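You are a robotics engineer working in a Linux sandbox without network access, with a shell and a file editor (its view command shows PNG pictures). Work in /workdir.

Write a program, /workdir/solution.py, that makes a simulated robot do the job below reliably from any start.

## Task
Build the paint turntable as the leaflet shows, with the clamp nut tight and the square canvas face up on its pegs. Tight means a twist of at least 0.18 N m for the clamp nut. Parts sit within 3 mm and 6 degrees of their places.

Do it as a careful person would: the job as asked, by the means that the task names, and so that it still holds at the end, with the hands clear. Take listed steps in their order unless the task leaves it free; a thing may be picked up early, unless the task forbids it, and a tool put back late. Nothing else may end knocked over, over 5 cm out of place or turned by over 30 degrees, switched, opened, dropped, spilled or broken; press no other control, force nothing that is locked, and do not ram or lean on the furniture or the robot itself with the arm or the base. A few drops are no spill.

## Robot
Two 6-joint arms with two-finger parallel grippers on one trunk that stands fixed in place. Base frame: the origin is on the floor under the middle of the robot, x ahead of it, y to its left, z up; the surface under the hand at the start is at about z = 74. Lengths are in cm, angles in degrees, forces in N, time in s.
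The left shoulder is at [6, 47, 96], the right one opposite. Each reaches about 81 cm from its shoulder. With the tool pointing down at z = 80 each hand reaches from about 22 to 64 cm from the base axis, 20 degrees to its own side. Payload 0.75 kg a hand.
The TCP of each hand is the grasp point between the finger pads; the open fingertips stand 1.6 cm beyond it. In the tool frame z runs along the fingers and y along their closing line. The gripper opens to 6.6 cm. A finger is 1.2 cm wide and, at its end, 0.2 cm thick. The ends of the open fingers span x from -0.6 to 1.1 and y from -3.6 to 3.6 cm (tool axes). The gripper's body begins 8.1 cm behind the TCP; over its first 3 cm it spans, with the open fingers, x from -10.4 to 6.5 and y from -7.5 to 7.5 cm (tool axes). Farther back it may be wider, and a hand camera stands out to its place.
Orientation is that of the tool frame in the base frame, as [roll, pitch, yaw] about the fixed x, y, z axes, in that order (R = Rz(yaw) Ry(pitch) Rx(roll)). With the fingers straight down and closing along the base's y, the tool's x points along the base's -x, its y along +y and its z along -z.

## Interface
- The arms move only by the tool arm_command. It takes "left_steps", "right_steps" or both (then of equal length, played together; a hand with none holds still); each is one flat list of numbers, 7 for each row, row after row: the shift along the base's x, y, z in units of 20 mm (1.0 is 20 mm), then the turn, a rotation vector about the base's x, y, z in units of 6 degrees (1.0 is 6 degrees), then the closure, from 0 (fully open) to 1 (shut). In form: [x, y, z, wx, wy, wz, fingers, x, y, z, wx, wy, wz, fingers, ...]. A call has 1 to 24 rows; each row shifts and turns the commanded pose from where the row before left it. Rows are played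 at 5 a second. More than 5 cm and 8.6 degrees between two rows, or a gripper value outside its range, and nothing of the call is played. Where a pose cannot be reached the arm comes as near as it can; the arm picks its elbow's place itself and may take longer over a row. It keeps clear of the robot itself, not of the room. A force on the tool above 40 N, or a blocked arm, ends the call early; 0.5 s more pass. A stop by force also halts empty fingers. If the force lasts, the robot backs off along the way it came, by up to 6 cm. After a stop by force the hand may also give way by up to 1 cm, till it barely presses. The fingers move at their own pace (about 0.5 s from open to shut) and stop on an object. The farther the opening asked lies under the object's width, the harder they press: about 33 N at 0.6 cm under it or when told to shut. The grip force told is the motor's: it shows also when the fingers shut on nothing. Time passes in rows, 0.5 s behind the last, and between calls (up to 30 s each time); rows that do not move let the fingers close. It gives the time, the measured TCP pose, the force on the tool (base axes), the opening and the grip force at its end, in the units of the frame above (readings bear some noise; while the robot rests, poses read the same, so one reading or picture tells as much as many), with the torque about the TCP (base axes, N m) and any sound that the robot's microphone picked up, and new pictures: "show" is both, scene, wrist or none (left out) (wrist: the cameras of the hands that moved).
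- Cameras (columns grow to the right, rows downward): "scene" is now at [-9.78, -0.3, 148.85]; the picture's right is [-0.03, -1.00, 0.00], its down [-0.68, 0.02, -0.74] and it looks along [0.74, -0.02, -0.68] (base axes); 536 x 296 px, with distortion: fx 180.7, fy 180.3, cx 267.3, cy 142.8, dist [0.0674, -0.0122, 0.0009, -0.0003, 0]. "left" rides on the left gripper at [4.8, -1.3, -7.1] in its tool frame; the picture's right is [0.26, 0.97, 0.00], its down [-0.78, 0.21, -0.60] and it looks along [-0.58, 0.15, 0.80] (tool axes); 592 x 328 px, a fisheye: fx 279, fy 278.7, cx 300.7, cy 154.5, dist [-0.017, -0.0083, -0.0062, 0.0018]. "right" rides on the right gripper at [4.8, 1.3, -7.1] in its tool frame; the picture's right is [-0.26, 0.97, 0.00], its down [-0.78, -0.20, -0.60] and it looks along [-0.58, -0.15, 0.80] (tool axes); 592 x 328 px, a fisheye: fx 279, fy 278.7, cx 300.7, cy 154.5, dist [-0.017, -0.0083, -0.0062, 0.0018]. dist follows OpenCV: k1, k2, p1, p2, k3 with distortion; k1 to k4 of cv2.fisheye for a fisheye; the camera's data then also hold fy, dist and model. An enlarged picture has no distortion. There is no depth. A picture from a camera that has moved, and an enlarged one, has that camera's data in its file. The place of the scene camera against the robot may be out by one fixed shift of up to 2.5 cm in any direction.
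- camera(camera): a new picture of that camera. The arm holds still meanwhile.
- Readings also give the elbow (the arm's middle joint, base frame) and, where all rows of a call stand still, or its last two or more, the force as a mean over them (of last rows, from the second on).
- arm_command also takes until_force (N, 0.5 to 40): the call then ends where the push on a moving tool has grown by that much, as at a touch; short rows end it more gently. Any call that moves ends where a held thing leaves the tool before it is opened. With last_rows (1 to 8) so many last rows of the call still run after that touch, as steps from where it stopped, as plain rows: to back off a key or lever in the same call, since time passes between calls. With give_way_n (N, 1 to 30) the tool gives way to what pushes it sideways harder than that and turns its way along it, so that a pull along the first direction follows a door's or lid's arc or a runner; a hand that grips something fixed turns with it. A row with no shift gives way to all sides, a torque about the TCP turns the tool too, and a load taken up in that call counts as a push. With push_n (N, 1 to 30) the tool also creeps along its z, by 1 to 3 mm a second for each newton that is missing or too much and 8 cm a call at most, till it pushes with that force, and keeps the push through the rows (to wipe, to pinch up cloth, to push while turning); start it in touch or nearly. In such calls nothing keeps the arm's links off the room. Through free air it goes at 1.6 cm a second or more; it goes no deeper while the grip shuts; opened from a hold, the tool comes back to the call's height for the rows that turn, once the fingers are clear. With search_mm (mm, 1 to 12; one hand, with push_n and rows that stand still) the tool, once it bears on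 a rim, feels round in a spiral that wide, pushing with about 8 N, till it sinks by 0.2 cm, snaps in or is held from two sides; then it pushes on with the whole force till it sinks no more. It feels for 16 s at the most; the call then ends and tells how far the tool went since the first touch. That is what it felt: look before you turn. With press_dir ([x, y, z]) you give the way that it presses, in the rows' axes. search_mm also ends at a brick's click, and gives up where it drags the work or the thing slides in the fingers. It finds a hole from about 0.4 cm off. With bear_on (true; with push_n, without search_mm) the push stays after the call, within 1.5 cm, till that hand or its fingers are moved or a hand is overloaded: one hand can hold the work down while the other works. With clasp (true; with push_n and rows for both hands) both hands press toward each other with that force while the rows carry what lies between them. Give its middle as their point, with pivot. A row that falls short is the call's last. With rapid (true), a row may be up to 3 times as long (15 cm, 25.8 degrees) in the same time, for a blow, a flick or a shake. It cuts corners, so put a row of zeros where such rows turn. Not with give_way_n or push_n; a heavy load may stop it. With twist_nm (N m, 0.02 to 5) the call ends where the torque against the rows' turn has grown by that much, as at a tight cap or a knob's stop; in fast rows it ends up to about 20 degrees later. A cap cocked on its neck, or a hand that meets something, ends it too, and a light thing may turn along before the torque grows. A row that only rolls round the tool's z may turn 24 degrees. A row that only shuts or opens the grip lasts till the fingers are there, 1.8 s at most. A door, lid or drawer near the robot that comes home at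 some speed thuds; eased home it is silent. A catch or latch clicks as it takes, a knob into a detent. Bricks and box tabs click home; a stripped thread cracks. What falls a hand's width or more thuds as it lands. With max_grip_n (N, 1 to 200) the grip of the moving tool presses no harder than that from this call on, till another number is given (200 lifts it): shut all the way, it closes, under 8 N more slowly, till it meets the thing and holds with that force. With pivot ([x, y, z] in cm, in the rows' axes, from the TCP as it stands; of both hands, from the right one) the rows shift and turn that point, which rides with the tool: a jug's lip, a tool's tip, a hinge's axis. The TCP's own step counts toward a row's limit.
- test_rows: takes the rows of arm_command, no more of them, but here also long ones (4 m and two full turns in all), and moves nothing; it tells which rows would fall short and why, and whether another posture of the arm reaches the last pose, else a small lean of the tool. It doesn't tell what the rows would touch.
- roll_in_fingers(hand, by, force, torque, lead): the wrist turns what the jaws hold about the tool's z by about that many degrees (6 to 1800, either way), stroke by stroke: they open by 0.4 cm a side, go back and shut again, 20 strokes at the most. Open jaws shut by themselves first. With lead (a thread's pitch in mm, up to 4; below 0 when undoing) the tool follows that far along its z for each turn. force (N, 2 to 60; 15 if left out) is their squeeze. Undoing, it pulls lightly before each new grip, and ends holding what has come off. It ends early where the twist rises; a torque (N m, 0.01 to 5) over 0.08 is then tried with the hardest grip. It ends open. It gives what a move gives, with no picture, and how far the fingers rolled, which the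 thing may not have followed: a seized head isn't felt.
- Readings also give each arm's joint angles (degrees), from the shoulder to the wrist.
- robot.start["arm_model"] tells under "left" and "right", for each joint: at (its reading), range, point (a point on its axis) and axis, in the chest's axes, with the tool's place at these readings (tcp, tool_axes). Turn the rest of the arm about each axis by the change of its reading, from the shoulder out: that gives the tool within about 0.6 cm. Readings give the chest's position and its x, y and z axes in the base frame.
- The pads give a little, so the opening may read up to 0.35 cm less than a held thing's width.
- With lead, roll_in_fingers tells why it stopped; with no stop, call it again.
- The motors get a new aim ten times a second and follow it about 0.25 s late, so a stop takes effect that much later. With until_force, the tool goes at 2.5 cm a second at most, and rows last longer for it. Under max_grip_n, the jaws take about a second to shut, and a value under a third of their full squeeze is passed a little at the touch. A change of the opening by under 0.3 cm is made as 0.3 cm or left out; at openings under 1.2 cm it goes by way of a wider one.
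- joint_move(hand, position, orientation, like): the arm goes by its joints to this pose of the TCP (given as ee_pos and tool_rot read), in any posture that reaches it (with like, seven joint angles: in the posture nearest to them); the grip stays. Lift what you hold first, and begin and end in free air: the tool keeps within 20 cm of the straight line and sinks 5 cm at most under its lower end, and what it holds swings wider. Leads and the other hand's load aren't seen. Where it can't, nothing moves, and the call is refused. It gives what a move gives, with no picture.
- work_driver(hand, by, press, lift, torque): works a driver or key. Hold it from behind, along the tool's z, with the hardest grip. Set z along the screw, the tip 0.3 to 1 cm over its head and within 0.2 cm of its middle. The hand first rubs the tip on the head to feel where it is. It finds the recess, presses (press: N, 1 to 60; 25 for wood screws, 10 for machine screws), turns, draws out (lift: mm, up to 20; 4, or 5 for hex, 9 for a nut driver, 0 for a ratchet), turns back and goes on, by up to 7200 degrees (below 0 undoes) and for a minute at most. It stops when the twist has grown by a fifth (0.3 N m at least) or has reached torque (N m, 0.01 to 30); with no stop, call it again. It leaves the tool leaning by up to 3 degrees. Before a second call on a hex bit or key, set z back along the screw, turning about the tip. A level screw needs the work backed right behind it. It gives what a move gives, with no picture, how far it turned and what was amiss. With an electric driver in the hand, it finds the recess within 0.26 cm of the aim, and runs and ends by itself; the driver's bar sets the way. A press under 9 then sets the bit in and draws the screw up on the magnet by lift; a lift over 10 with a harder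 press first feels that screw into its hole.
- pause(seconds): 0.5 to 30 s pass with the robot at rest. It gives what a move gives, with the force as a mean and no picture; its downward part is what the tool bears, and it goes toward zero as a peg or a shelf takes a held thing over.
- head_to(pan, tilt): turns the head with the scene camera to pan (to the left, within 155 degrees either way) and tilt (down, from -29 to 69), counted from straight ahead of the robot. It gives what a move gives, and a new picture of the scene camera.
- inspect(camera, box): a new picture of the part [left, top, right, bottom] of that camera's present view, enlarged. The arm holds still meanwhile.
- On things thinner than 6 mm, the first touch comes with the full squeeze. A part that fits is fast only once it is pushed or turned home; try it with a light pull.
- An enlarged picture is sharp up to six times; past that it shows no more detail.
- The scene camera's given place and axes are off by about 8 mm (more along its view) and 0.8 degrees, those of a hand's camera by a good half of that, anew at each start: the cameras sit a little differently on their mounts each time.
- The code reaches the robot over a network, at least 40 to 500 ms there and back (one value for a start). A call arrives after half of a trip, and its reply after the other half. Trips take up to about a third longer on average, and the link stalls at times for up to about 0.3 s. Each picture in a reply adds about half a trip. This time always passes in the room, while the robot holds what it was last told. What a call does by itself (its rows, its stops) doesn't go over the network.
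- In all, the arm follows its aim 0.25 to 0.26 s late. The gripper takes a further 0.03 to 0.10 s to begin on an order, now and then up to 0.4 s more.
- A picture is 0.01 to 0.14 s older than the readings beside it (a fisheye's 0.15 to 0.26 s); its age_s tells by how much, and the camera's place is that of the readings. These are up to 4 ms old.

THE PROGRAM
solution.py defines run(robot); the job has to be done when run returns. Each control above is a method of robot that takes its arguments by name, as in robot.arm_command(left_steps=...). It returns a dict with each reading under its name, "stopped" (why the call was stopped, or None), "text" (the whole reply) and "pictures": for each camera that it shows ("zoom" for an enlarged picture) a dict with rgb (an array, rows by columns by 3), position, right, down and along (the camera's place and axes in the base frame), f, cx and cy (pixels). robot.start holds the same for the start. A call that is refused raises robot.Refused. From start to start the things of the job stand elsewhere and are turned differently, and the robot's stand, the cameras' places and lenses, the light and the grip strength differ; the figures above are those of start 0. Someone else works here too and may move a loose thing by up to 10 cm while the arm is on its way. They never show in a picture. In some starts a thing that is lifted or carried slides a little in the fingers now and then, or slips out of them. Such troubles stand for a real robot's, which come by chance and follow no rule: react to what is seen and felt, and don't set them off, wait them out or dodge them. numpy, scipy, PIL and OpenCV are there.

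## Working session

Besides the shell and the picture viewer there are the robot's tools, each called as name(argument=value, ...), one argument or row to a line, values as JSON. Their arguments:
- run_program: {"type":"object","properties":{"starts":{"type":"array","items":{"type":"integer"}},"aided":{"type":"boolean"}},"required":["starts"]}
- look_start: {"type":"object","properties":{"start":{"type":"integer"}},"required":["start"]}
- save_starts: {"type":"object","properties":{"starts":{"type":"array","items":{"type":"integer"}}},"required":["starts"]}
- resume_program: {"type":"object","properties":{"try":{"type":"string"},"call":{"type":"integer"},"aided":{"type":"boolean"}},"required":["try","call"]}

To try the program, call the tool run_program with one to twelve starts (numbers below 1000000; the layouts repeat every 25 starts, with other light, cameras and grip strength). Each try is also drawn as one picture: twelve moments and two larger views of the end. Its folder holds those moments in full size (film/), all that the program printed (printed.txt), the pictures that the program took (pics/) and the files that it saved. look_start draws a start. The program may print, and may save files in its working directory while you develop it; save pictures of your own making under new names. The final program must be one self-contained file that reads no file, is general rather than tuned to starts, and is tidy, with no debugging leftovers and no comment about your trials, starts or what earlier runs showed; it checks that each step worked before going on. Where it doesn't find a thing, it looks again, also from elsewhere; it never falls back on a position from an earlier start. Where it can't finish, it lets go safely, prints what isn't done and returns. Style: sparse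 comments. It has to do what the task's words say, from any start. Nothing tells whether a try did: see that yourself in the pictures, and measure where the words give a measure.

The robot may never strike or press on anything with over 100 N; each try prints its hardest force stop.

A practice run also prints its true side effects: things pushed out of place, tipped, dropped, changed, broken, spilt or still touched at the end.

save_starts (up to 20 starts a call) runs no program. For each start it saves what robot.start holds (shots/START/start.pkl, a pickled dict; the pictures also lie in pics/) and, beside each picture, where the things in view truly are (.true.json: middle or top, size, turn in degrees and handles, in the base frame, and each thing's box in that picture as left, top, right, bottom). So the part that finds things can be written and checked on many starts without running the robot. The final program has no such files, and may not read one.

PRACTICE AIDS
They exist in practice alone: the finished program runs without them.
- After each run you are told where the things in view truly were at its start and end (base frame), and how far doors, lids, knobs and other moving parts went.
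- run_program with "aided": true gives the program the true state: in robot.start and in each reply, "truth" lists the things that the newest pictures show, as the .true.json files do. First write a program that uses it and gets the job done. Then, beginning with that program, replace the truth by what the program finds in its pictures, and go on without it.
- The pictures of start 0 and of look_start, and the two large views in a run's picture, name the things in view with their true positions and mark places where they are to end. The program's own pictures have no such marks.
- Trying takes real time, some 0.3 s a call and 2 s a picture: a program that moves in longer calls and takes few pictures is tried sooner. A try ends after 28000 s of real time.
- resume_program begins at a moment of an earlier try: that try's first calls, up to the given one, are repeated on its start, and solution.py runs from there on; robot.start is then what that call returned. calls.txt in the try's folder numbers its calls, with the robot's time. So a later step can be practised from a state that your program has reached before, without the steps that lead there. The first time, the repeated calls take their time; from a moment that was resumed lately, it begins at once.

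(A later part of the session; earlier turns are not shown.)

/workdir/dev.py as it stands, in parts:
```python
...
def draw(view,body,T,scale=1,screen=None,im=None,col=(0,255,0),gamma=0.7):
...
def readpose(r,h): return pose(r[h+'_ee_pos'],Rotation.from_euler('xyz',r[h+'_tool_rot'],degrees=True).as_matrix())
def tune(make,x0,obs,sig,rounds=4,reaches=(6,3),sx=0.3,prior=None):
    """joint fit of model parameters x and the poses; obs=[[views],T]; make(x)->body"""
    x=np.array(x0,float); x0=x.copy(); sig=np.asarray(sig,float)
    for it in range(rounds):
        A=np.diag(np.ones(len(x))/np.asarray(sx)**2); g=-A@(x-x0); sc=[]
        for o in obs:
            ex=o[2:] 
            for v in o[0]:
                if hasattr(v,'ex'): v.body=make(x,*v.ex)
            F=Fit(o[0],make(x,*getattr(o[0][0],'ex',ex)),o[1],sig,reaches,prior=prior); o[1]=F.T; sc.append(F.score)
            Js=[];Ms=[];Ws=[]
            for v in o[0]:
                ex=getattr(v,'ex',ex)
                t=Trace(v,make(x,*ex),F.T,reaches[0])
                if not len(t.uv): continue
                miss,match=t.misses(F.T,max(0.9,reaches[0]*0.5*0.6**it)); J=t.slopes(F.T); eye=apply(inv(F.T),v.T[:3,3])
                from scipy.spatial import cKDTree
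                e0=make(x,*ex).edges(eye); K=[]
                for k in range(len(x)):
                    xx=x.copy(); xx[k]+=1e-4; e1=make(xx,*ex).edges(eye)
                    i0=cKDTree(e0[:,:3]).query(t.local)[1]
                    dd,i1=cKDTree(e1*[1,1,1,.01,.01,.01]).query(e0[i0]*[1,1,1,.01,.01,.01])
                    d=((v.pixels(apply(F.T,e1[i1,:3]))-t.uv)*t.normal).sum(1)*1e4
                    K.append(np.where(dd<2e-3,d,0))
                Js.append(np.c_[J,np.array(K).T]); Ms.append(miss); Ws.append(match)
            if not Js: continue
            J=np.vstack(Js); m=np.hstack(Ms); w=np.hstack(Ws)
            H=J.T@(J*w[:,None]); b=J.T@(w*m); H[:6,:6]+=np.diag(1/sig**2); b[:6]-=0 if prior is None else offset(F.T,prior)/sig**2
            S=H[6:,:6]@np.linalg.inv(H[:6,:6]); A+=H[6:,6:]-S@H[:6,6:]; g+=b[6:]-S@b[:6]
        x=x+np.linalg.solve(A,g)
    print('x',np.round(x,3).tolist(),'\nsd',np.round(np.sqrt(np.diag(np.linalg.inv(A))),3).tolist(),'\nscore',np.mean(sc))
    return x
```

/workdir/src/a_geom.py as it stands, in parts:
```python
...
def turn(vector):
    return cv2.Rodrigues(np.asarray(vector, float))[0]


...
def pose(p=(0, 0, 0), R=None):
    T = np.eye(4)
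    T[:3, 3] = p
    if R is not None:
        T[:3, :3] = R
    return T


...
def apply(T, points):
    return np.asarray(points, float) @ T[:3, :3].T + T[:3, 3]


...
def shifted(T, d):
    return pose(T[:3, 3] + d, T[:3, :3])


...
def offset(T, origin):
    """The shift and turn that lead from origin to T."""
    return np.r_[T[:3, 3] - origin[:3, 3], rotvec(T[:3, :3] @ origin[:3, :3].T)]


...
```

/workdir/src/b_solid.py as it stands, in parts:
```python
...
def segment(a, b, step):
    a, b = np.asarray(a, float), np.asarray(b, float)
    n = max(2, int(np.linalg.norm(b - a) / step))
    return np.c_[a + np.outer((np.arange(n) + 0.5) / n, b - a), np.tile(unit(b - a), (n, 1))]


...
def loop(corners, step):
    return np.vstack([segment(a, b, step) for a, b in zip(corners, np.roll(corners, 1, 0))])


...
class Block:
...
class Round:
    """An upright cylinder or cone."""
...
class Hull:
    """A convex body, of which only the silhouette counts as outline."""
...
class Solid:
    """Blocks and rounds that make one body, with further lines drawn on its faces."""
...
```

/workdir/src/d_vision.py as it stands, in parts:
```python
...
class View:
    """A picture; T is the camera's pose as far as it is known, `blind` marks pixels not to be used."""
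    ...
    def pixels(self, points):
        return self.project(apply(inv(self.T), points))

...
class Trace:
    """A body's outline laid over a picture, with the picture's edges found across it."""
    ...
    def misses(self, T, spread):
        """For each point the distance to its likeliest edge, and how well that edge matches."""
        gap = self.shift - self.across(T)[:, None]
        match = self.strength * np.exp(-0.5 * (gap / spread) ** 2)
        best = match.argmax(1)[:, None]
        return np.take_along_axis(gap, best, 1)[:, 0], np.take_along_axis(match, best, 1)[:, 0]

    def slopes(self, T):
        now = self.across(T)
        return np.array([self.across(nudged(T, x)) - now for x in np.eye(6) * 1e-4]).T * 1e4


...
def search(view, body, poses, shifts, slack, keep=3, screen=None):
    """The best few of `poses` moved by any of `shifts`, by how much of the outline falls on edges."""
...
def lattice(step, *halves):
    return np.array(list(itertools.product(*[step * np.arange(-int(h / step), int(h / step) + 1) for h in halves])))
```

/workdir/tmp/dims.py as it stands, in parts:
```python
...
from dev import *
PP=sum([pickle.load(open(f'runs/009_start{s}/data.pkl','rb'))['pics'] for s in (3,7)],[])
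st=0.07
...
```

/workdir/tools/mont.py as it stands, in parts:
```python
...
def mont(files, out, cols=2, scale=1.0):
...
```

View /workdir/start0/pics/000_scene.png

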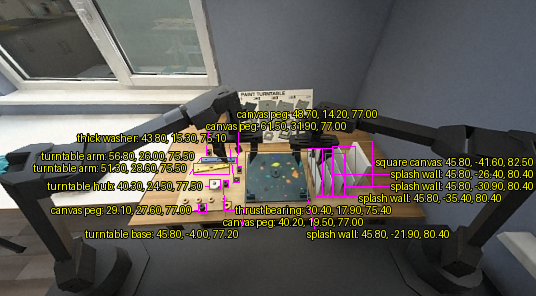

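```bash
cd /workdir; python3 - <<'E'
from dev import *
import json
for t in json.load(open('shots/0/pics/000_scene.true.json'))['things']: print(t)
P=pickle.load(open('runs/009_start3/data.pkl','rb'))['pics']
ims=[draw(View(p['pic']),None,None) for p in P if p['tag'] in('post','spindle')]
mont(ims,'tmp/m.png',3,0.8)
ims=[draw(View(p['pic']),None,None) for p in P if p['tag'] in('canvas','rack','rings')]
mont(ims,'tmp/m2.png',4,0.7)
E
ls pics runs/002_start0/pics runs/003_start0/pics | head -60
```

```text
{'name': 'thrust bearing', 'centre': [30.4, 17.9, 75.4], 'size': [3.2, 3.2, 1.0], 'yaw': 171.0, 'tilt': 0, 'foot_top_z': [74.9, 75.9], 'box': [223, 201, 231, 210]}
{'name': 'turntable hub', 'centre': [40.3, 24.5, 77.5], 'size': [4.8, 4.8, 5.3], 'yaw': -90.0, 'tilt': 0, 'foot_top_z': [74.9, 80.2], 'box': [209, 179, 220, 189]}
{'name': 'turntable arm', 'centre': [51.3, 28.6, 75.5], 'size': [17.6, 2.4, 1.2], 'yaw': -80.0, 'tilt': 0, 'foot_top_z': [74.9, 76.1], 'box': [193, 163, 229, 174]}
{'name': 'turntable arm', 'centre': [56.8, 26.0, 75.5], 'size': [17.6, 2.4, 1.2], 'yaw': -90.0, 'tilt': 0, 'foot_top_z': [74.9, 76.1], 'box': [201, 157, 236, 163]}
{'name': 'thick washer', 'centre': [43.8, 15.3, 75.1], 'size': [2.8, 2.8, 0.5], 'yaw': 20.0, 'tilt': 0, 'foot_top_z': [74.9, 75.4], 'box': [233, 177, 239, 182]}
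{'name': 'canvas peg', 'centre': [40.2, 19.5, 77.0], 'size': [2.3, 2.3, 4.3], 'yaw': -88.0, 'tilt': 0, 'foot_top_z': [74.9, 79.2], 'box': [223, 180, 228, 187]}
{'name': 'canvas peg', 'centre': [61.5, 31.9, 77.0], 'size': [2.3, 2.3, 4.3], 'yaw': -167.0, 'tilt': 0, 'foot_top_z': [74.9, 79.2], 'box': [206, 149, 211, 155]}
{'name': 'canvas peg', 'centre': [48.7, 14.2, 77.0], 'size': [2.3, 2.3, 4.3], 'yaw': -155.0, 'tilt': 0, 'foot_top_z': [74.9, 79.2], 'box': [237, 166, 241, 173]}
{'name': 'canvas peg', 'centre': [29.1, 27.6, 77.0], 'size': [2.3, 2.3, 4.3], 'yaw': 117.0, 'tilt': 0, 'foot_top_z': [74.9, 79.2], 'box': [198, 203, 206, 212]}
{'name': 'square canvas', 'centre': [45.8, -41.6, 82.5], 'size': [15.2, 15.2, 1.7], 'yaw': -90.0, 'tilt': 90, 'foot_top_z': [74.9, 90.1], 'box': [345, 141, 372, 187]}
{'name': 'splash wall', 'centre': [45.8, -21.9, 80.4], 'size': [23.9, 0.3, 11.0], 'yaw': 0.0, 'tilt': 2, 'foot_top_z': [74.9, 85.9], 'box': [307, 148, 322, 197]}
{'name': 'splash wall', 'centre': [45.8, -26.4, 80.4], 'size': [23.9, 0.3, 11.0], 'yaw': 0.0, 'tilt': 2, 'foot_top_z': [74.9, 85.9], 'box': [315, 148, 333, 196]}
{'name': 'splash wall', 'centre': [45.8, -30.9, 80.4], 'size': [23.9, 0.3, 11.0], 'yaw': 0.0, 'tilt': 2, 'foot_top_z': [74.9, 85.9], 'box': [325, 153, 344, 196]}
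{'name': 'splash wall', 'centre': [45.8, -35.4, 80.4], 'size': [23.9, 0.3, 11.0], 'yaw': 0.0, 'tilt': 2, 'foot_top_z': [74.9, 85.9], 'box': [332, 146, 355, 196]}
{'name': 'clamp nut', 'centre': [63.6, 27.0, 75.2], 'size': [3.2, 3.2, 1.3], 'yaw': 63.0, 'tilt': 24, 'foot_top_z': [73.8, 76.7]}
{'name': 'turntable base', 'centre': [45.8, -4.0, 77.2], 'size': [29.0, 29.0, 4.6], 'yaw': -90.0, 'tilt': 0, 'foot_top_z': [74.9, 79.5], 'box': [245, 151, 311, 203]}
pics:

runs/002_start0/pics:
000_left.json
000_left.png
000_right.json
000_right.png
000_scene.json
000_scene.png
001_zoom.json
001_zoom.png
002_zoom.json
002_zoom.png
003_zoom.json
003_zoom.png
004_zoom.json
004_zoom.png
005_zoom.json
005_zoom.png
006_zoom.json
006_zoom.png
007_zoom.json
007_zoom.png
008_zoom.json
008_zoom.png
009_zoom.json
009_zoom.png
010_zoom.json
010_zoom.png

runs/003_start0/pics:
000_left.json
000_left.png
000_right.json
000_right.png
000_scene.json
000_scene.png
009_scene.json
009_scene.png
010_zoom.json
010_zoom.png
013_left.json
013_left.png
014_zoom.json
014_zoom.png
015_zoom.json
015_zoom.png
```

View /workdir/tmp/m.png

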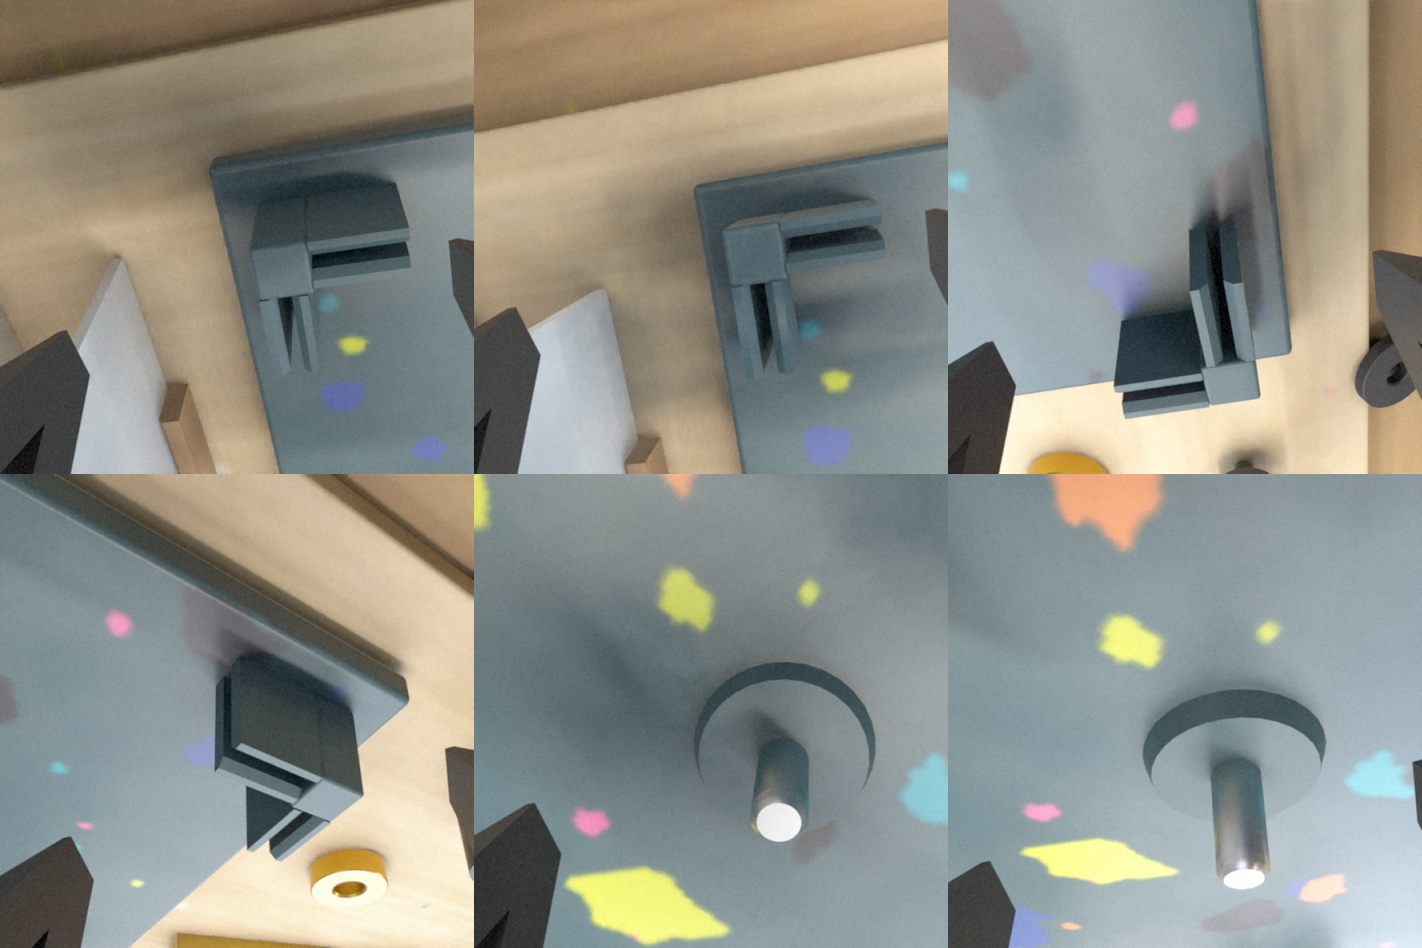

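View /workdir/tmp/m2.png

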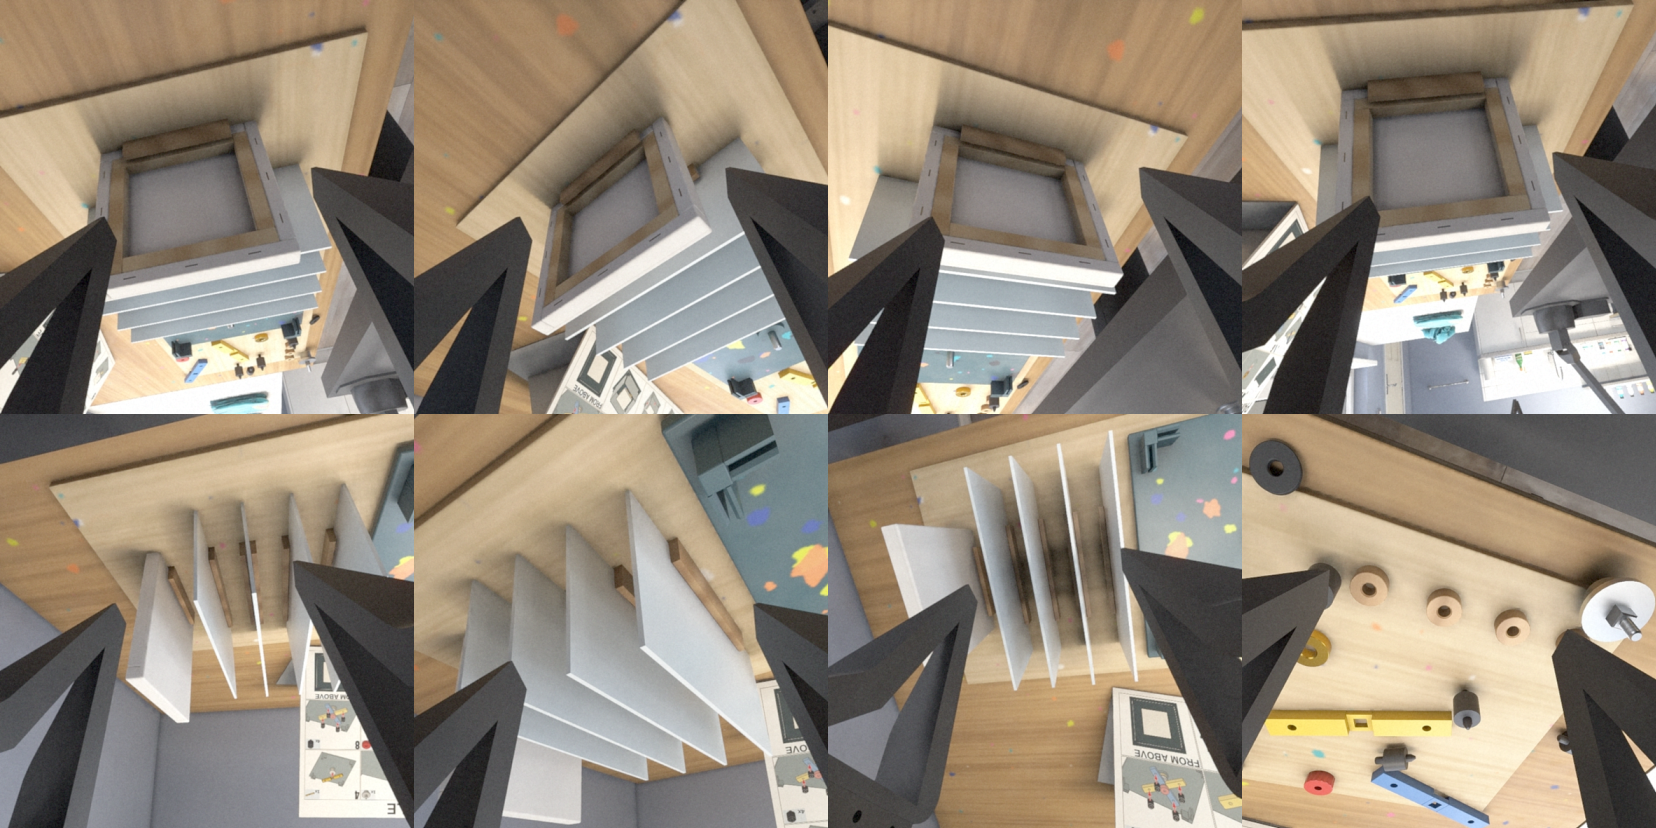

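```bash
cd /workdir; cat > tmp/basefit.py <<'E'
import sys; sys.path.insert(0,'/workdir')
from dev import *
def make(x):
    t,c,b,H,L,ws,wc,hc,rb,zb,rs,rt,zc=x; st=0.12
    P=[Block((-14.5,-14.5,0),(14.5,14.5,t)),Round(t,zb,rb),Round(zb,zc,rs),Round(zc,4.6,rs,rt)]; M=[]
    for sx in (-1,1):
        for sy in (-1,1):
            P.append(Block((sx*(c-b),sy*(c-b),t),(sx*(c+b),sy*(c+b),H)))
            for sw in (0,1):
                f=(lambda u,v,z:(sx*u,sy*v,z)) if sw else (lambda u,v,z:(sx*v,sy*u,z))
                for s in (-1,1):
                    P.append(Cheek([f(u,c+s*v,z) for u in (L,c-b) for v,z in ((b,t),(b,H),(wc,H),(ws,H-hc),(ws,t))]))
    return Solid(P,M,st)
class Cheek(Hull):
    def __init__(s,c):
        Hull.__init__(s,c)
    def edges(s,eye,step):
        c=s.corners
        return np.vstack([loop(c[:5],step)]+[segment(c[i],c[i+5],step) for i in range(5)])
x=[0.8,12.7,0.65,3.8,9.6,0.2,0.4,0.4,2.0,1.4,0.6,0.5,4.4]
obs=[]
for s in (3,7):
    D=pickle.load(open(f'runs/009_start{s}/data.pkl','rb'))
    B=pose(np.r_[D['base'][:2],BOARD])
    for p in D['pics']:
        if p['tag'] in('post','spindle'):
            vf,vz=View(p['fish']),View(p['pic']); b=make(x)
            sig=[1.5,1.5,1.5,.08,.08,.08]
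            eye=vf.T[:3,3]
            # turn about the camera
            poses=[]
            for w in lattice(2*DEG,4.1*DEG,4.1*DEG,4.1*DEG):
                Q=pose(eye)@pose(R=turn(w))@pose(-eye); poses.append(Q@B)
            cb=make(x); cb.step=0.5
            c=search(vf,cb,poses[::2],lattice(0.4,1.3,1.3,0.9),3,6)
            F=max((Fit([vf],b,T,[2,2,2,.1,.1,.1],(10,5)) for T in c),key=lambda f:f.score)
            F2=Fit([vf,vz],b,F.T,[2,2,2,.1,.1,.1],(12,6))
            print(s,p['tag'],F.score,F2.score,offset(F2.T,B))
            obs.append([[vf,vz],F2.T])
pickle.dump(obs,open('tmp/bobs.pkl','wb'))
ims=[draw(o[0][1],make(x),o[1]) for o in obs[:6]]
mont(ims,'tmp/m.png',3,0.8)
ims=[draw(o[0][0],make(x),o[1]) for o in obs[:6]]
mont(ims,'tmp/m2.png',2,1)
E
time python3 tmp/basefit.py
```

```text
3 post 0.45335152009942375 0.4258020474047012 [ 1.6   0.32  0.35  0.1  -0.03 -0.07]
3 post 0.5034127826168032 0.49406721453252017 [ 1.48  0.15 -0.23  0.08 -0.04 -0.08]
3 post 0.564045932963923 0.49738169055533876 [-1.23  2.43 -1.33  0.08  0.   -0.08]
3 post 0.4523008754597582 0.3586799797521771 [-0.92  1.74 -1.18  0.1   0.04 -0.04]
3 spindle 0.5235279879689992 0.49946123879390997 [ 0.56  2.09 -0.64  0.09 -0.01 -0.06]
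3 spindle 0.5080573654282031 0.48555275318339336 [ 0.74  1.86  0.8   0.1   0.   -0.06]
7 post 0.5123653410330476 0.48638056116324524 [-0.12  0.44  0.11  0.08  0.02 -0.05]
7 post 0.5270315260625196 0.4755091600736509 [-0.25  0.86  0.53  0.1   0.01 -0.05]
7 post 0.6081855749844907 0.556960957352116 [-1.57  0.76 -1.32  0.05  0.02 -0.06]
7 post 0.46246025058242546 0.4281742219436018 [-1.17  0.4  -1.6   0.05  0.05 -0.04]
7 spindle 0.5226741446441132 0.4875576233049075 [-1.09  1.01 -0.06  0.08  0.04 -0.02]
7 spindle 0.5049693530631661 0.4527857225948195 [-0.17  0.17  0.25  0.08  0.01 -0.05]
real	0m34.715s
user	0m33.731s
sys	0m0.777s
```

View /workdir/tmp/m.png

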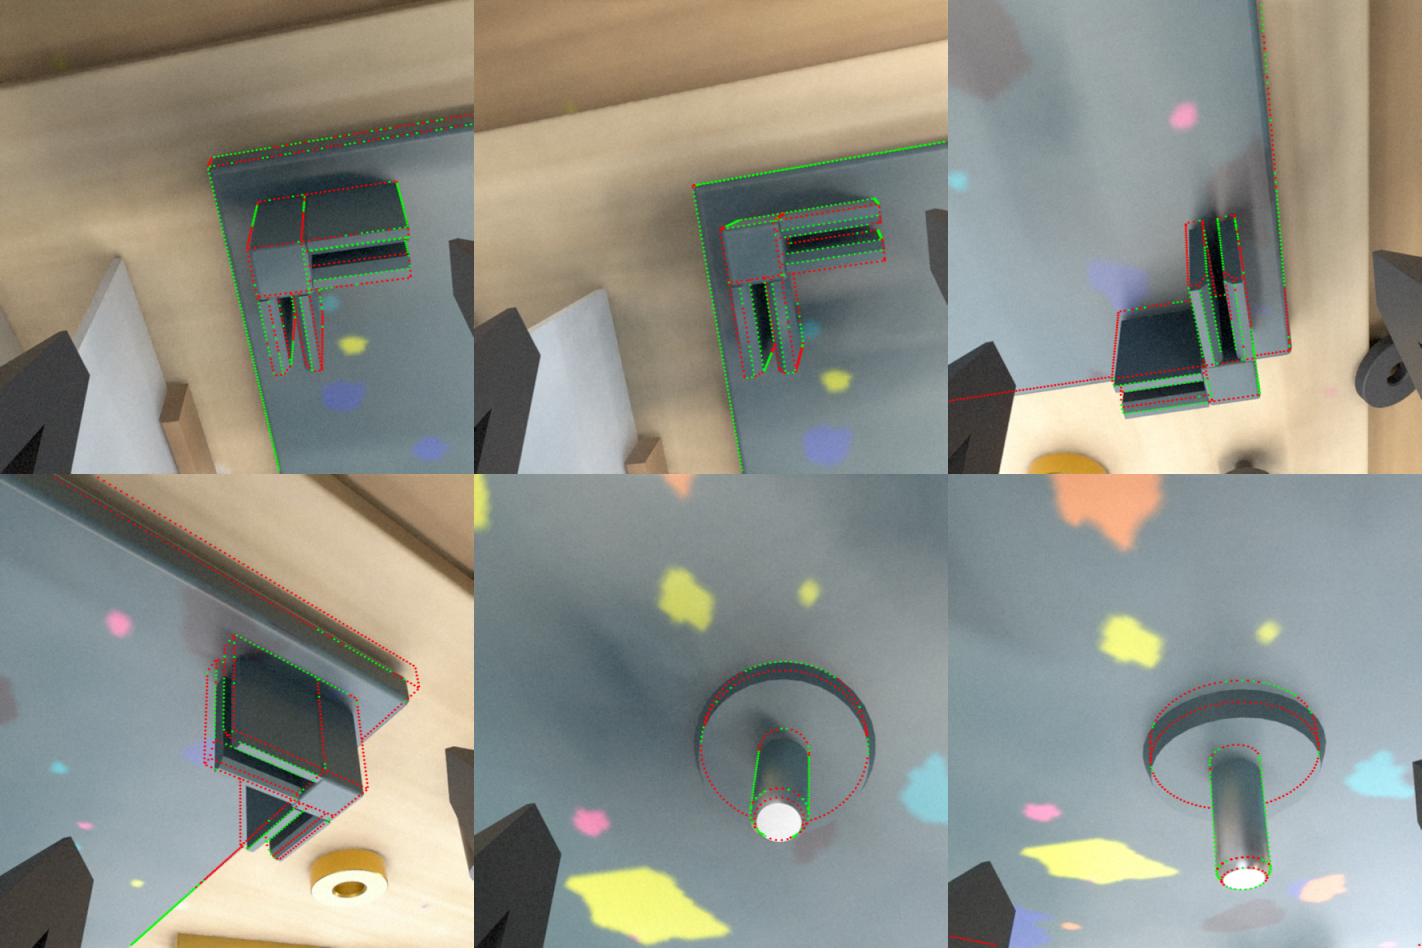

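```bash
cd /workdir; sed -n '1,18p' tmp/basefit.py > tmp/basefit2.py; cat >> tmp/basefit2.py <<'E'
obs=pickle.load(open('tmp/bobs.pkl','rb'))
x=[0.6,12.7,0.65,3.6,9.6,0.2,0.4,0.4,2.2,1.2,0.6,0.5,4.4]
sig=[2,2,2,.1,.1,.1]
for r in ((16,8),(10,5),(6,3)):
    x=tune(make,x,obs,sig,4,r,0.3)
ims=[draw(o[0][1],make(x),o[1]) for o in obs[:6]]
mont(ims,'tmp/m.png',3,0.8)
E
head -22 tmp/basefit2.py | tail -8; time python3 tmp/basefit2.py
```

```text
    def __init__(s,c):
        Hull.__init__(s,c)
    def edges(s,eye,step):
        c=s.corners
obs=pickle.load(open('tmp/bobs.pkl','rb'))
x=[0.6,12.7,0.65,3.6,9.6,0.2,0.4,0.4,2.2,1.2,0.6,0.5,4.4]
sig=[2,2,2,.1,.1,.1]
for r in ((16,8),(10,5),(6,3)):Traceback (most recent call last):
  File "/workdir/tmp/basefit2.py", line 23, in <module>
    x=tune(make,x,obs,sig,4,r,0.3)
  File "/workdir/dev.py", line 28, in tune
    F=Fit(o[0],make(x,*getattr(o[0][0],'ex',ex)),o[1],sig,reaches,prior=prior); o[1]=F.T; sc.append(F.score)
  File "/workdir/src/d_vision.py", line 106, in __init__
    traces = [Trace(view, view.body or body, self.T, reach, screen) for view in views]
              ~~~~~^^^^^^^^^^^^^^^^^^^^^^^^^^^^^^^^^^^^^^^^^^^^^^^^
  File "/workdir/src/d_vision.py", line 54, in __init__
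    edges = body.edges(apply(inv(T), eye))
  File "/workdir/src/b_solid.py", line 105, in edges
    found = np.vstack([p.edges(eye, self.step) for p in self.pieces] + self.marks)
    return _nx.concatenate(arrs, 0, dtype=dtype, casting=casting)
           ~~~~~~~~~~~~~~~^^^^^^^^^^^^^^^^^^^^^^^^^^^^^^^^^^^^^^^
ValueError: all the input array dimensions except for the concatenation axis must match exactly, but along dimension 1, the array at index 0 has size 6 and the array at index 5 has size 1

real	0m0.742s
user	0m0.575s
sys	0m0.191s
```

```bash
cd /workdir; sed -n '1,19p' tmp/basefit.py > tmp/basefit2.py; cat >> tmp/basefit2.py <<'E'
obs=pickle.load(open('tmp/bobs.pkl','rb'))
x=[0.6,12.7,0.65,3.6,9.6,0.2,0.4,0.4,2.2,1.2,0.6,0.5,4.4]
sig=[2,2,2,.1,.1,.1]
for r in ((16,8),(10,5),(6,3)):
    x=tune(make,x,obs,sig,4,r,0.3)
ims=[draw(o[0][1],make(x),o[1]) for o in obs[:6]]
mont(ims,'tmp/m.png',3,0.8)
E
time python3 tmp/basefit2.py
```

```text
x [0.816, 12.815, 0.59, 3.662, 9.812, 0.18, 0.387, 0.242, 2.193, 1.181, 0.591, 0.45, 4.386] 
sd [0.003, 0.001, 0.001, 0.003, 0.002, 0.001, 0.001, 0.003, 0.001, 0.004, 0.001, 0.002, 0.004] 
score 0.5444914320121694
x [0.875, 12.823, 0.588, 3.71, 9.832, 0.18, 0.387, 0.222, 2.197, 1.181, 0.598, 0.453, 4.378] 
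sd [0.003, 0.001, 0.001, 0.004, 0.002, 0.001, 0.001, 0.002, 0.001, 0.004, 0.001, 0.002, 0.005] 
score 0.558225724111579
x [0.902, 12.827, 0.587, 3.733, 9.836, 0.179, 0.386, 0.219, 2.199, 1.177, 0.6, 0.454, 4.378] 
sd [0.004, 0.001, 0.001, 0.004, 0.002, 0.001, 0.001, 0.002, 0.001, 0.004, 0.001, 0.002, 0.005] 
score 0.5611263221711854
real	3m56.699s
user	3m59.882s
sys	0m1.201s
```

View /workdir/tmp/m.png

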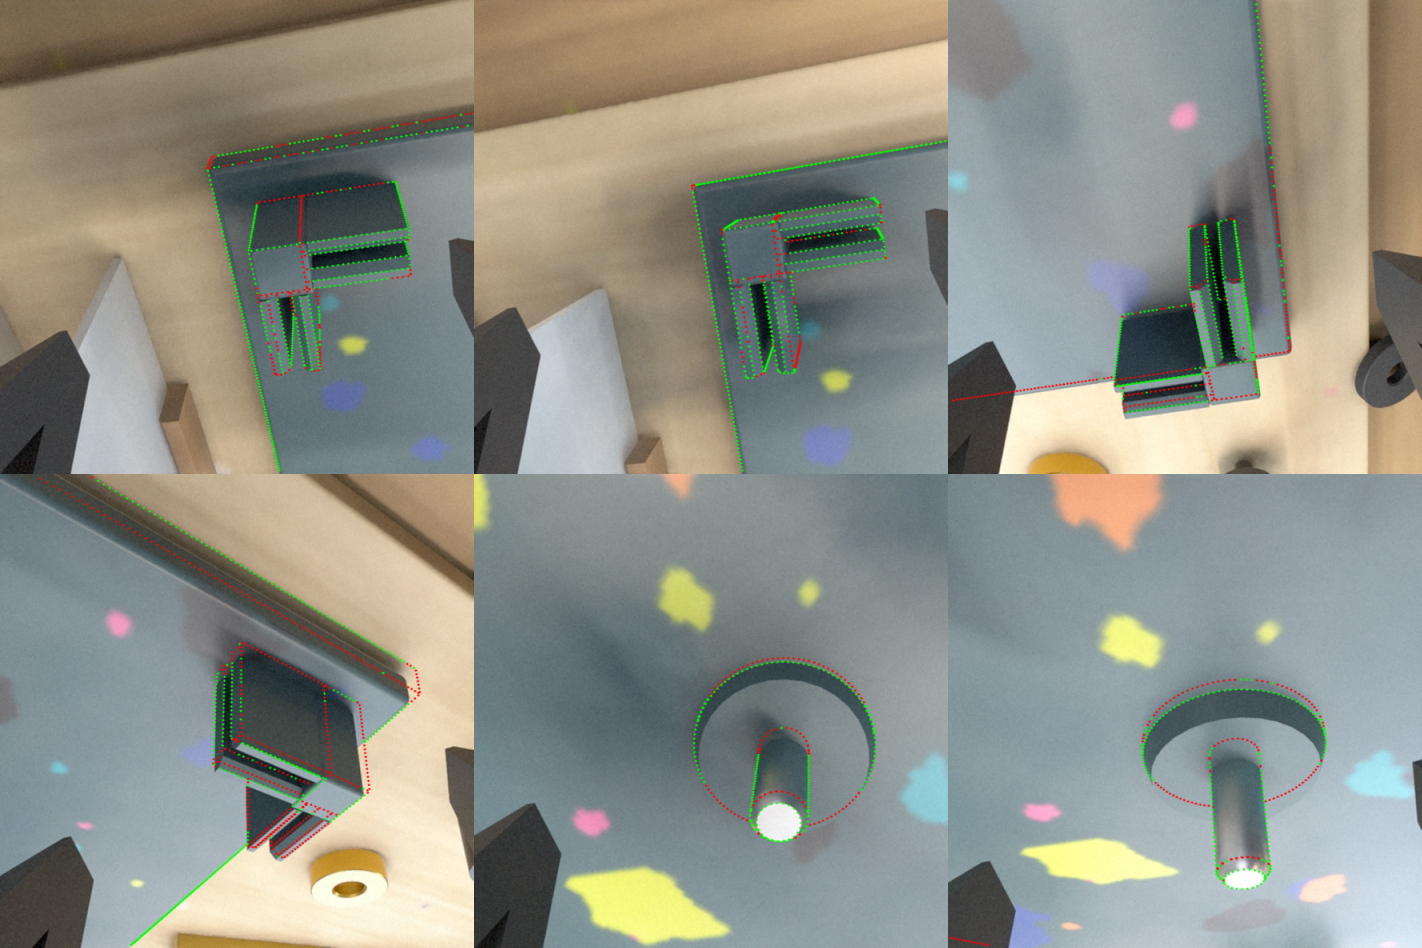

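```bash
cd /workdir; nproc; free -g | head -2; python3 - <<'E'
from dev import *
obs=pickle.load(open('tmp/bobs.pkl','rb'))
v=obs[3][0][1]
im=draw(v,None,None,3)[500:1500,700:1776]
v=obs[1][0][1]
im2=draw(v,None,None,3)[550:1550,700:1776]
cv2.imwrite('tmp/m.png',cv2.resize(np.hstack([im,im2]),None,fx=.75,fy=.75))
print(obs[3][0][0].T,obs[3][0][1].T,obs[3][0][0].f,obs[3][0][0].centre,obs[3][0][1].centre,obs[3][0][1].f)
E
```

```text
2
               total        used        free      shared  buff/cache   available
Mem:               3           0           3           0           0           3
[[-0.52  0.46  0.72 18.75]
 [ 0.85  0.15  0.51  1.75]
 [ 0.13  0.88 -0.47 88.07]
 [ 0.    0.    0.    1.  ]] [[-0.52  0.46  0.72 18.75]
 [ 0.85  0.15  0.51  1.75]
 [ 0.13  0.88 -0.47 88.06]
 [ 0.    0.    0.    1.  ]] [279.  278.7] [300.7 154.5] [330.9 515.1] [777.1 777.1]
```

View /workdir/tmp/m.png

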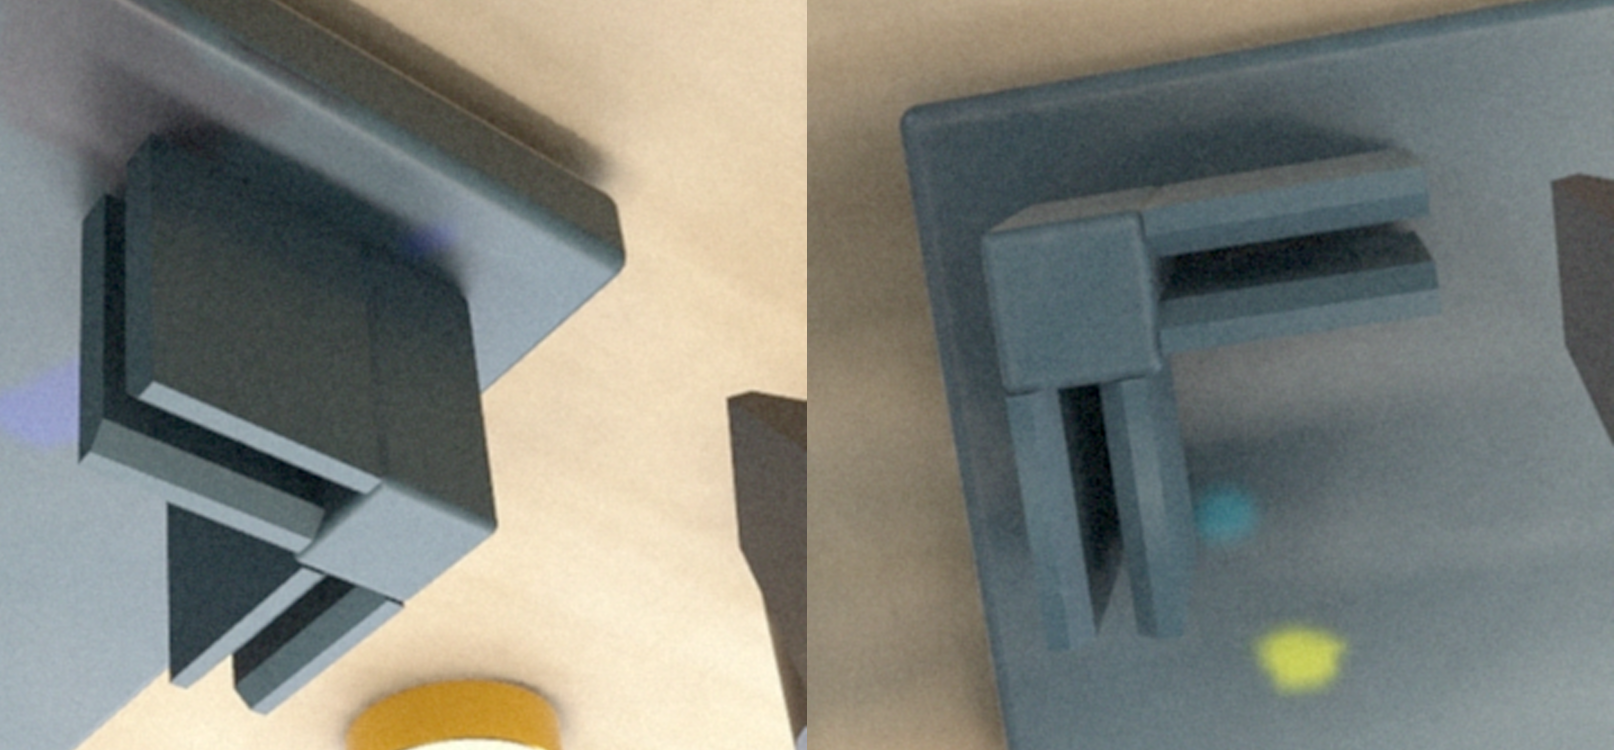

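```bash
cd /workdir; python3 - <<'E'
import re
s=open('dev.py').read()
a=s.index('def tune(')
s=s[:a]+'''from scipy.spatial import cKDTree
def tune(make,x0,obs,sig,rounds=4,reaches=(6,3),sx=0.3,prior=None):
    """joint fit of model parameters x and the poses; obs=[[views],T,*extra]; make(x,*extra)->body"""
    x=np.array(x0,float); x0=x.copy(); sig=np.asarray(sig,float)
    for it in range(rounds):
        A=np.diag(np.ones(len(x))/np.asarray(sx)**2); g=-A@(x-x0); sc=[]; memo={}
        def mk(k,ex):
            if (k,tuple(ex)) not in memo:
                xx=x.copy()
                if k>=0: xx[k]+=1e-4
                memo[k,tuple(ex)]=make(xx,*ex)
            return memo[k,tuple(ex)]
        def raw(b,eye): return np.vstack([p.edges(eye,b.step) for p in b.pieces]+b.marks)
        for o in obs:
            ex=o[2:] 
            for v in o[0]:
                if hasattr(v,'ex'): v.body=mk(-1,v.ex)
            F=Fit(o[0],mk(-1,getattr(o[0][0],'ex',ex)),o[1],sig,reaches[-1:] if it else reaches,prior=prior); o[1]=F.T; sc.append(F.score)
            Js=[];Ms=[];Ws=[]
            for v in o[0]:
                ex=getattr(v,'ex',ex)
                t=Trace(v,mk(-1,ex),F.T,reaches[0])
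                if not len(t.uv): continue
                miss,match=t.misses(F.T,max(0.9,reaches[0]*0.5*0.6**it)); J=t.slopes(F.T); eye=apply(inv(F.T),v.T[:3,3])
                e0=raw(mk(-1,ex),eye); K=[]; i0=cKDTree(e0[:,:3]).query(t.local)[1]
                for k in range(len(x)):
                    e1=raw(mk(k,ex),eye)
                    dd,i1=cKDTree(e1*[1,1,1,.01,.01,.01]).query(e0[i0]*[1,1,1,.01,.01,.01])
                    d=((v.pixels(apply(F.T,e1[i1,:3]))-t.uv)*t.normal).sum(1)*1e4
                    K.append(np.where(dd<2e-3,d,0))
                Js.append(np.c_[J,np.array(K).T]); Ms.append(miss); Ws.append(match)
            if not Js: continue
            J=np.vstack(Js); m=np.hstack(Ms); w=np.hstack(Ws)
            H=J.T@(J*w[:,None]); b=J.T@(w*m); H[:6,:6]+=np.diag(1/sig**2); b[:6]-=0 if prior is None else offset(F.T,prior)/sig**2
            S=H[6:,:6]@np.linalg.inv(H[:6,:6]); A+=H[6:,6:]-S@H[:6,6:]; g+=b[6:]-S@b[:6]
        x=x+np.linalg.solve(A,g)
    print('x',np.round(x,3).tolist(),'\\nsd',np.round(np.sqrt(np.diag(np.linalg.inv(A))),3).tolist(),'\\nscore',np.mean(sc))
    return x
'''
open('dev.py','w').write(s)
E
sed -n '1,19p' tmp/basefit.py | sed 's/rs,rt,zc=x/rs,rt,zc,z0=x/; s/Block((-14.5,-14.5,0),(14.5,14.5,t))/Block((-14.47,-14.47,z0),(14.47,14.47,t-0.03))/' > tmp/basefit2.py; cat >> tmp/basefit2.py <<'E'
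obs=pickle.load(open('tmp/bobs.pkl','rb'))
x=[1.0,12.8,0.6,4.0,9.8,0.18,0.39,0.3,2.2,1.6,0.6,0.45,4.4,0.3]
sig=[2,2,2,.1,.1,.1]
for o in obs:
    b=make(x); F=max((Fit(o[0],b,shifted(o[1],EZ*dz),sig,(16,8,4)) for dz in (-.6,-.3,0)),key=lambda f:f.score); o[1]=F.T; print(round(F.score,2),end=' ')
for r in ((10,5),(6,3)):
    x=tune(make,x,obs,sig,4,r,0.3)
ims=[draw(o[0][1],make(x),o[1]) for o in obs[:6]]
mont(ims,'tmp/m.png',3,0.8)
pickle.dump(obs,open('tmp/bobs2.pkl','wb'))
E
time python3 tmp/basefit2.py
```

```text
0.44 0.54 0.6 0.4 0.57 0.56 0.49 0.51 0.6 0.47 0.57 0.53 x [1.108, 12.801, 0.584, 3.93, 9.817, 0.179, 0.383, 0.223, 2.187, 1.52, 0.595, 0.465, 4.44, 0.299] 
sd [0.007, 0.001, 0.001, 0.007, 0.002, 0.001, 0.001, 0.003, 0.001, 0.008, 0.001, 0.004, 0.008, 0.008] 
score 0.5601103178848598
x [1.16, 12.802, 0.583, 3.965, 9.817, 0.179, 0.382, 0.218, 2.196, 1.44, 0.599, 0.472, 4.442, 0.322] 
sd [0.008, 0.001, 0.001, 0.007, 0.002, 0.001, 0.001, 0.003, 0.001, 0.007, 0.001, 0.004, 0.008, 0.009] 
score 0.5693033423456116
real	1m1.423s
user	1m5.648s
sys	0m1.122s
```

View /workdir/tmp/m.png

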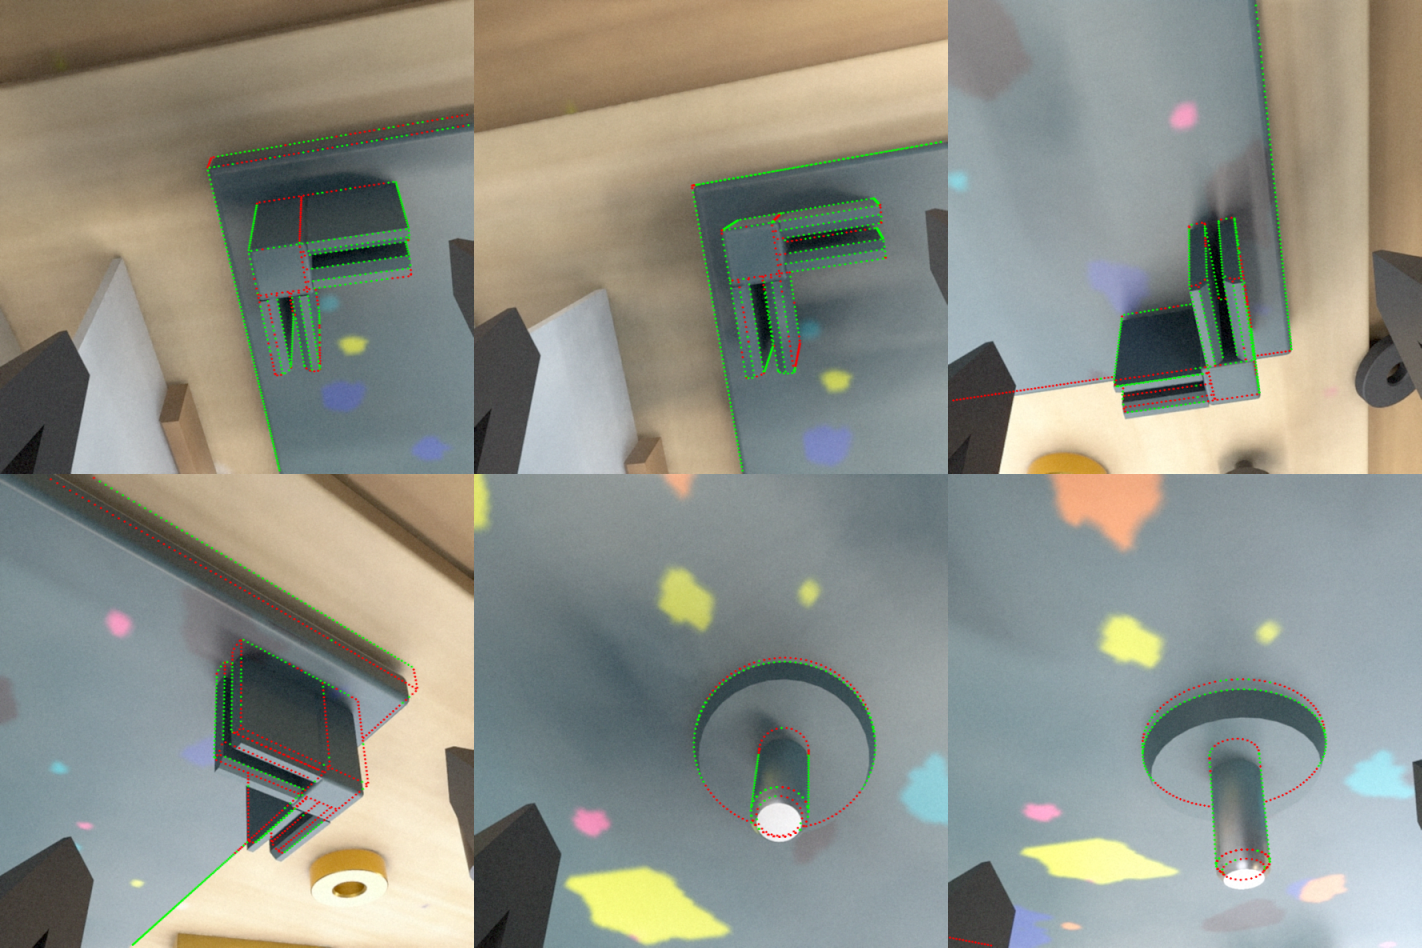

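```bash
cd /workdir; sed -n '1,19p' tmp/basefit2.py > tmp/basefit3.py; cat >> tmp/basefit3.py <<'E'
obs=pickle.load(open('tmp/bobs2.pkl','rb'))
x=[1.2,12.8,0.6,4.1,9.8,0.18,0.39,0.25,2.2,1.8,0.6,0.45,4.4,0.3]
sig=[2,2,2,.1,.1,.1]; rng=np.random.default_rng(0)
for o in obs:
    b=make(x); vf,vz=o[0]; eye=vf.T[:3,3]
    st=[o[1]]+[pose(eye+rng.normal(size=3)*.3)@pose(R=turn(rng.normal(size=3)*.012))@pose(-eye)@o[1] for i in range(4)]
    c=search(vz,b,st,lattice(0.15,.9,.9,.9),4,5)
    c=[Fit([vz],b,T,[.5,.5,.5,.02,.02,.02],(8,)).T for T in c]
    F=max((Fit(o[0],b,T,sig,(8,4)) for T in c),key=lambda f:f.score); o[1]=F.T; print(round(F.score,2),end=' ')
for r in ((6,3),):
    x=tune(make,x,obs,sig,6,r,0.3)
ims=[draw(o[0][1],make(x),o[1]) for o in obs[:6]]
mont(ims,'tmp/m.png',3,0.8)
pickle.dump(obs,open('tmp/bobs3.pkl','wb'))
E
time python3 tmp/basefit3.py
```

```text
0.46 0.54 0.58 0.45 0.6 0.56 0.53 0.52 0.62 0.51 0.57 0.55 x [1.195, 12.817, 0.583, 3.993, 9.824, 0.178, 0.379, 0.202, 2.181, 1.728, 0.599, 0.47, 4.379, 0.286] 
sd [0.007, 0.001, 0.001, 0.007, 0.002, 0.001, 0.001, 0.002, 0.002, 0.008, 0.001, 0.004, 0.008, 0.009] 
score 0.5724850933459772
real	0m49.719s
user	0m53.014s
sys	0m0.984s
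```

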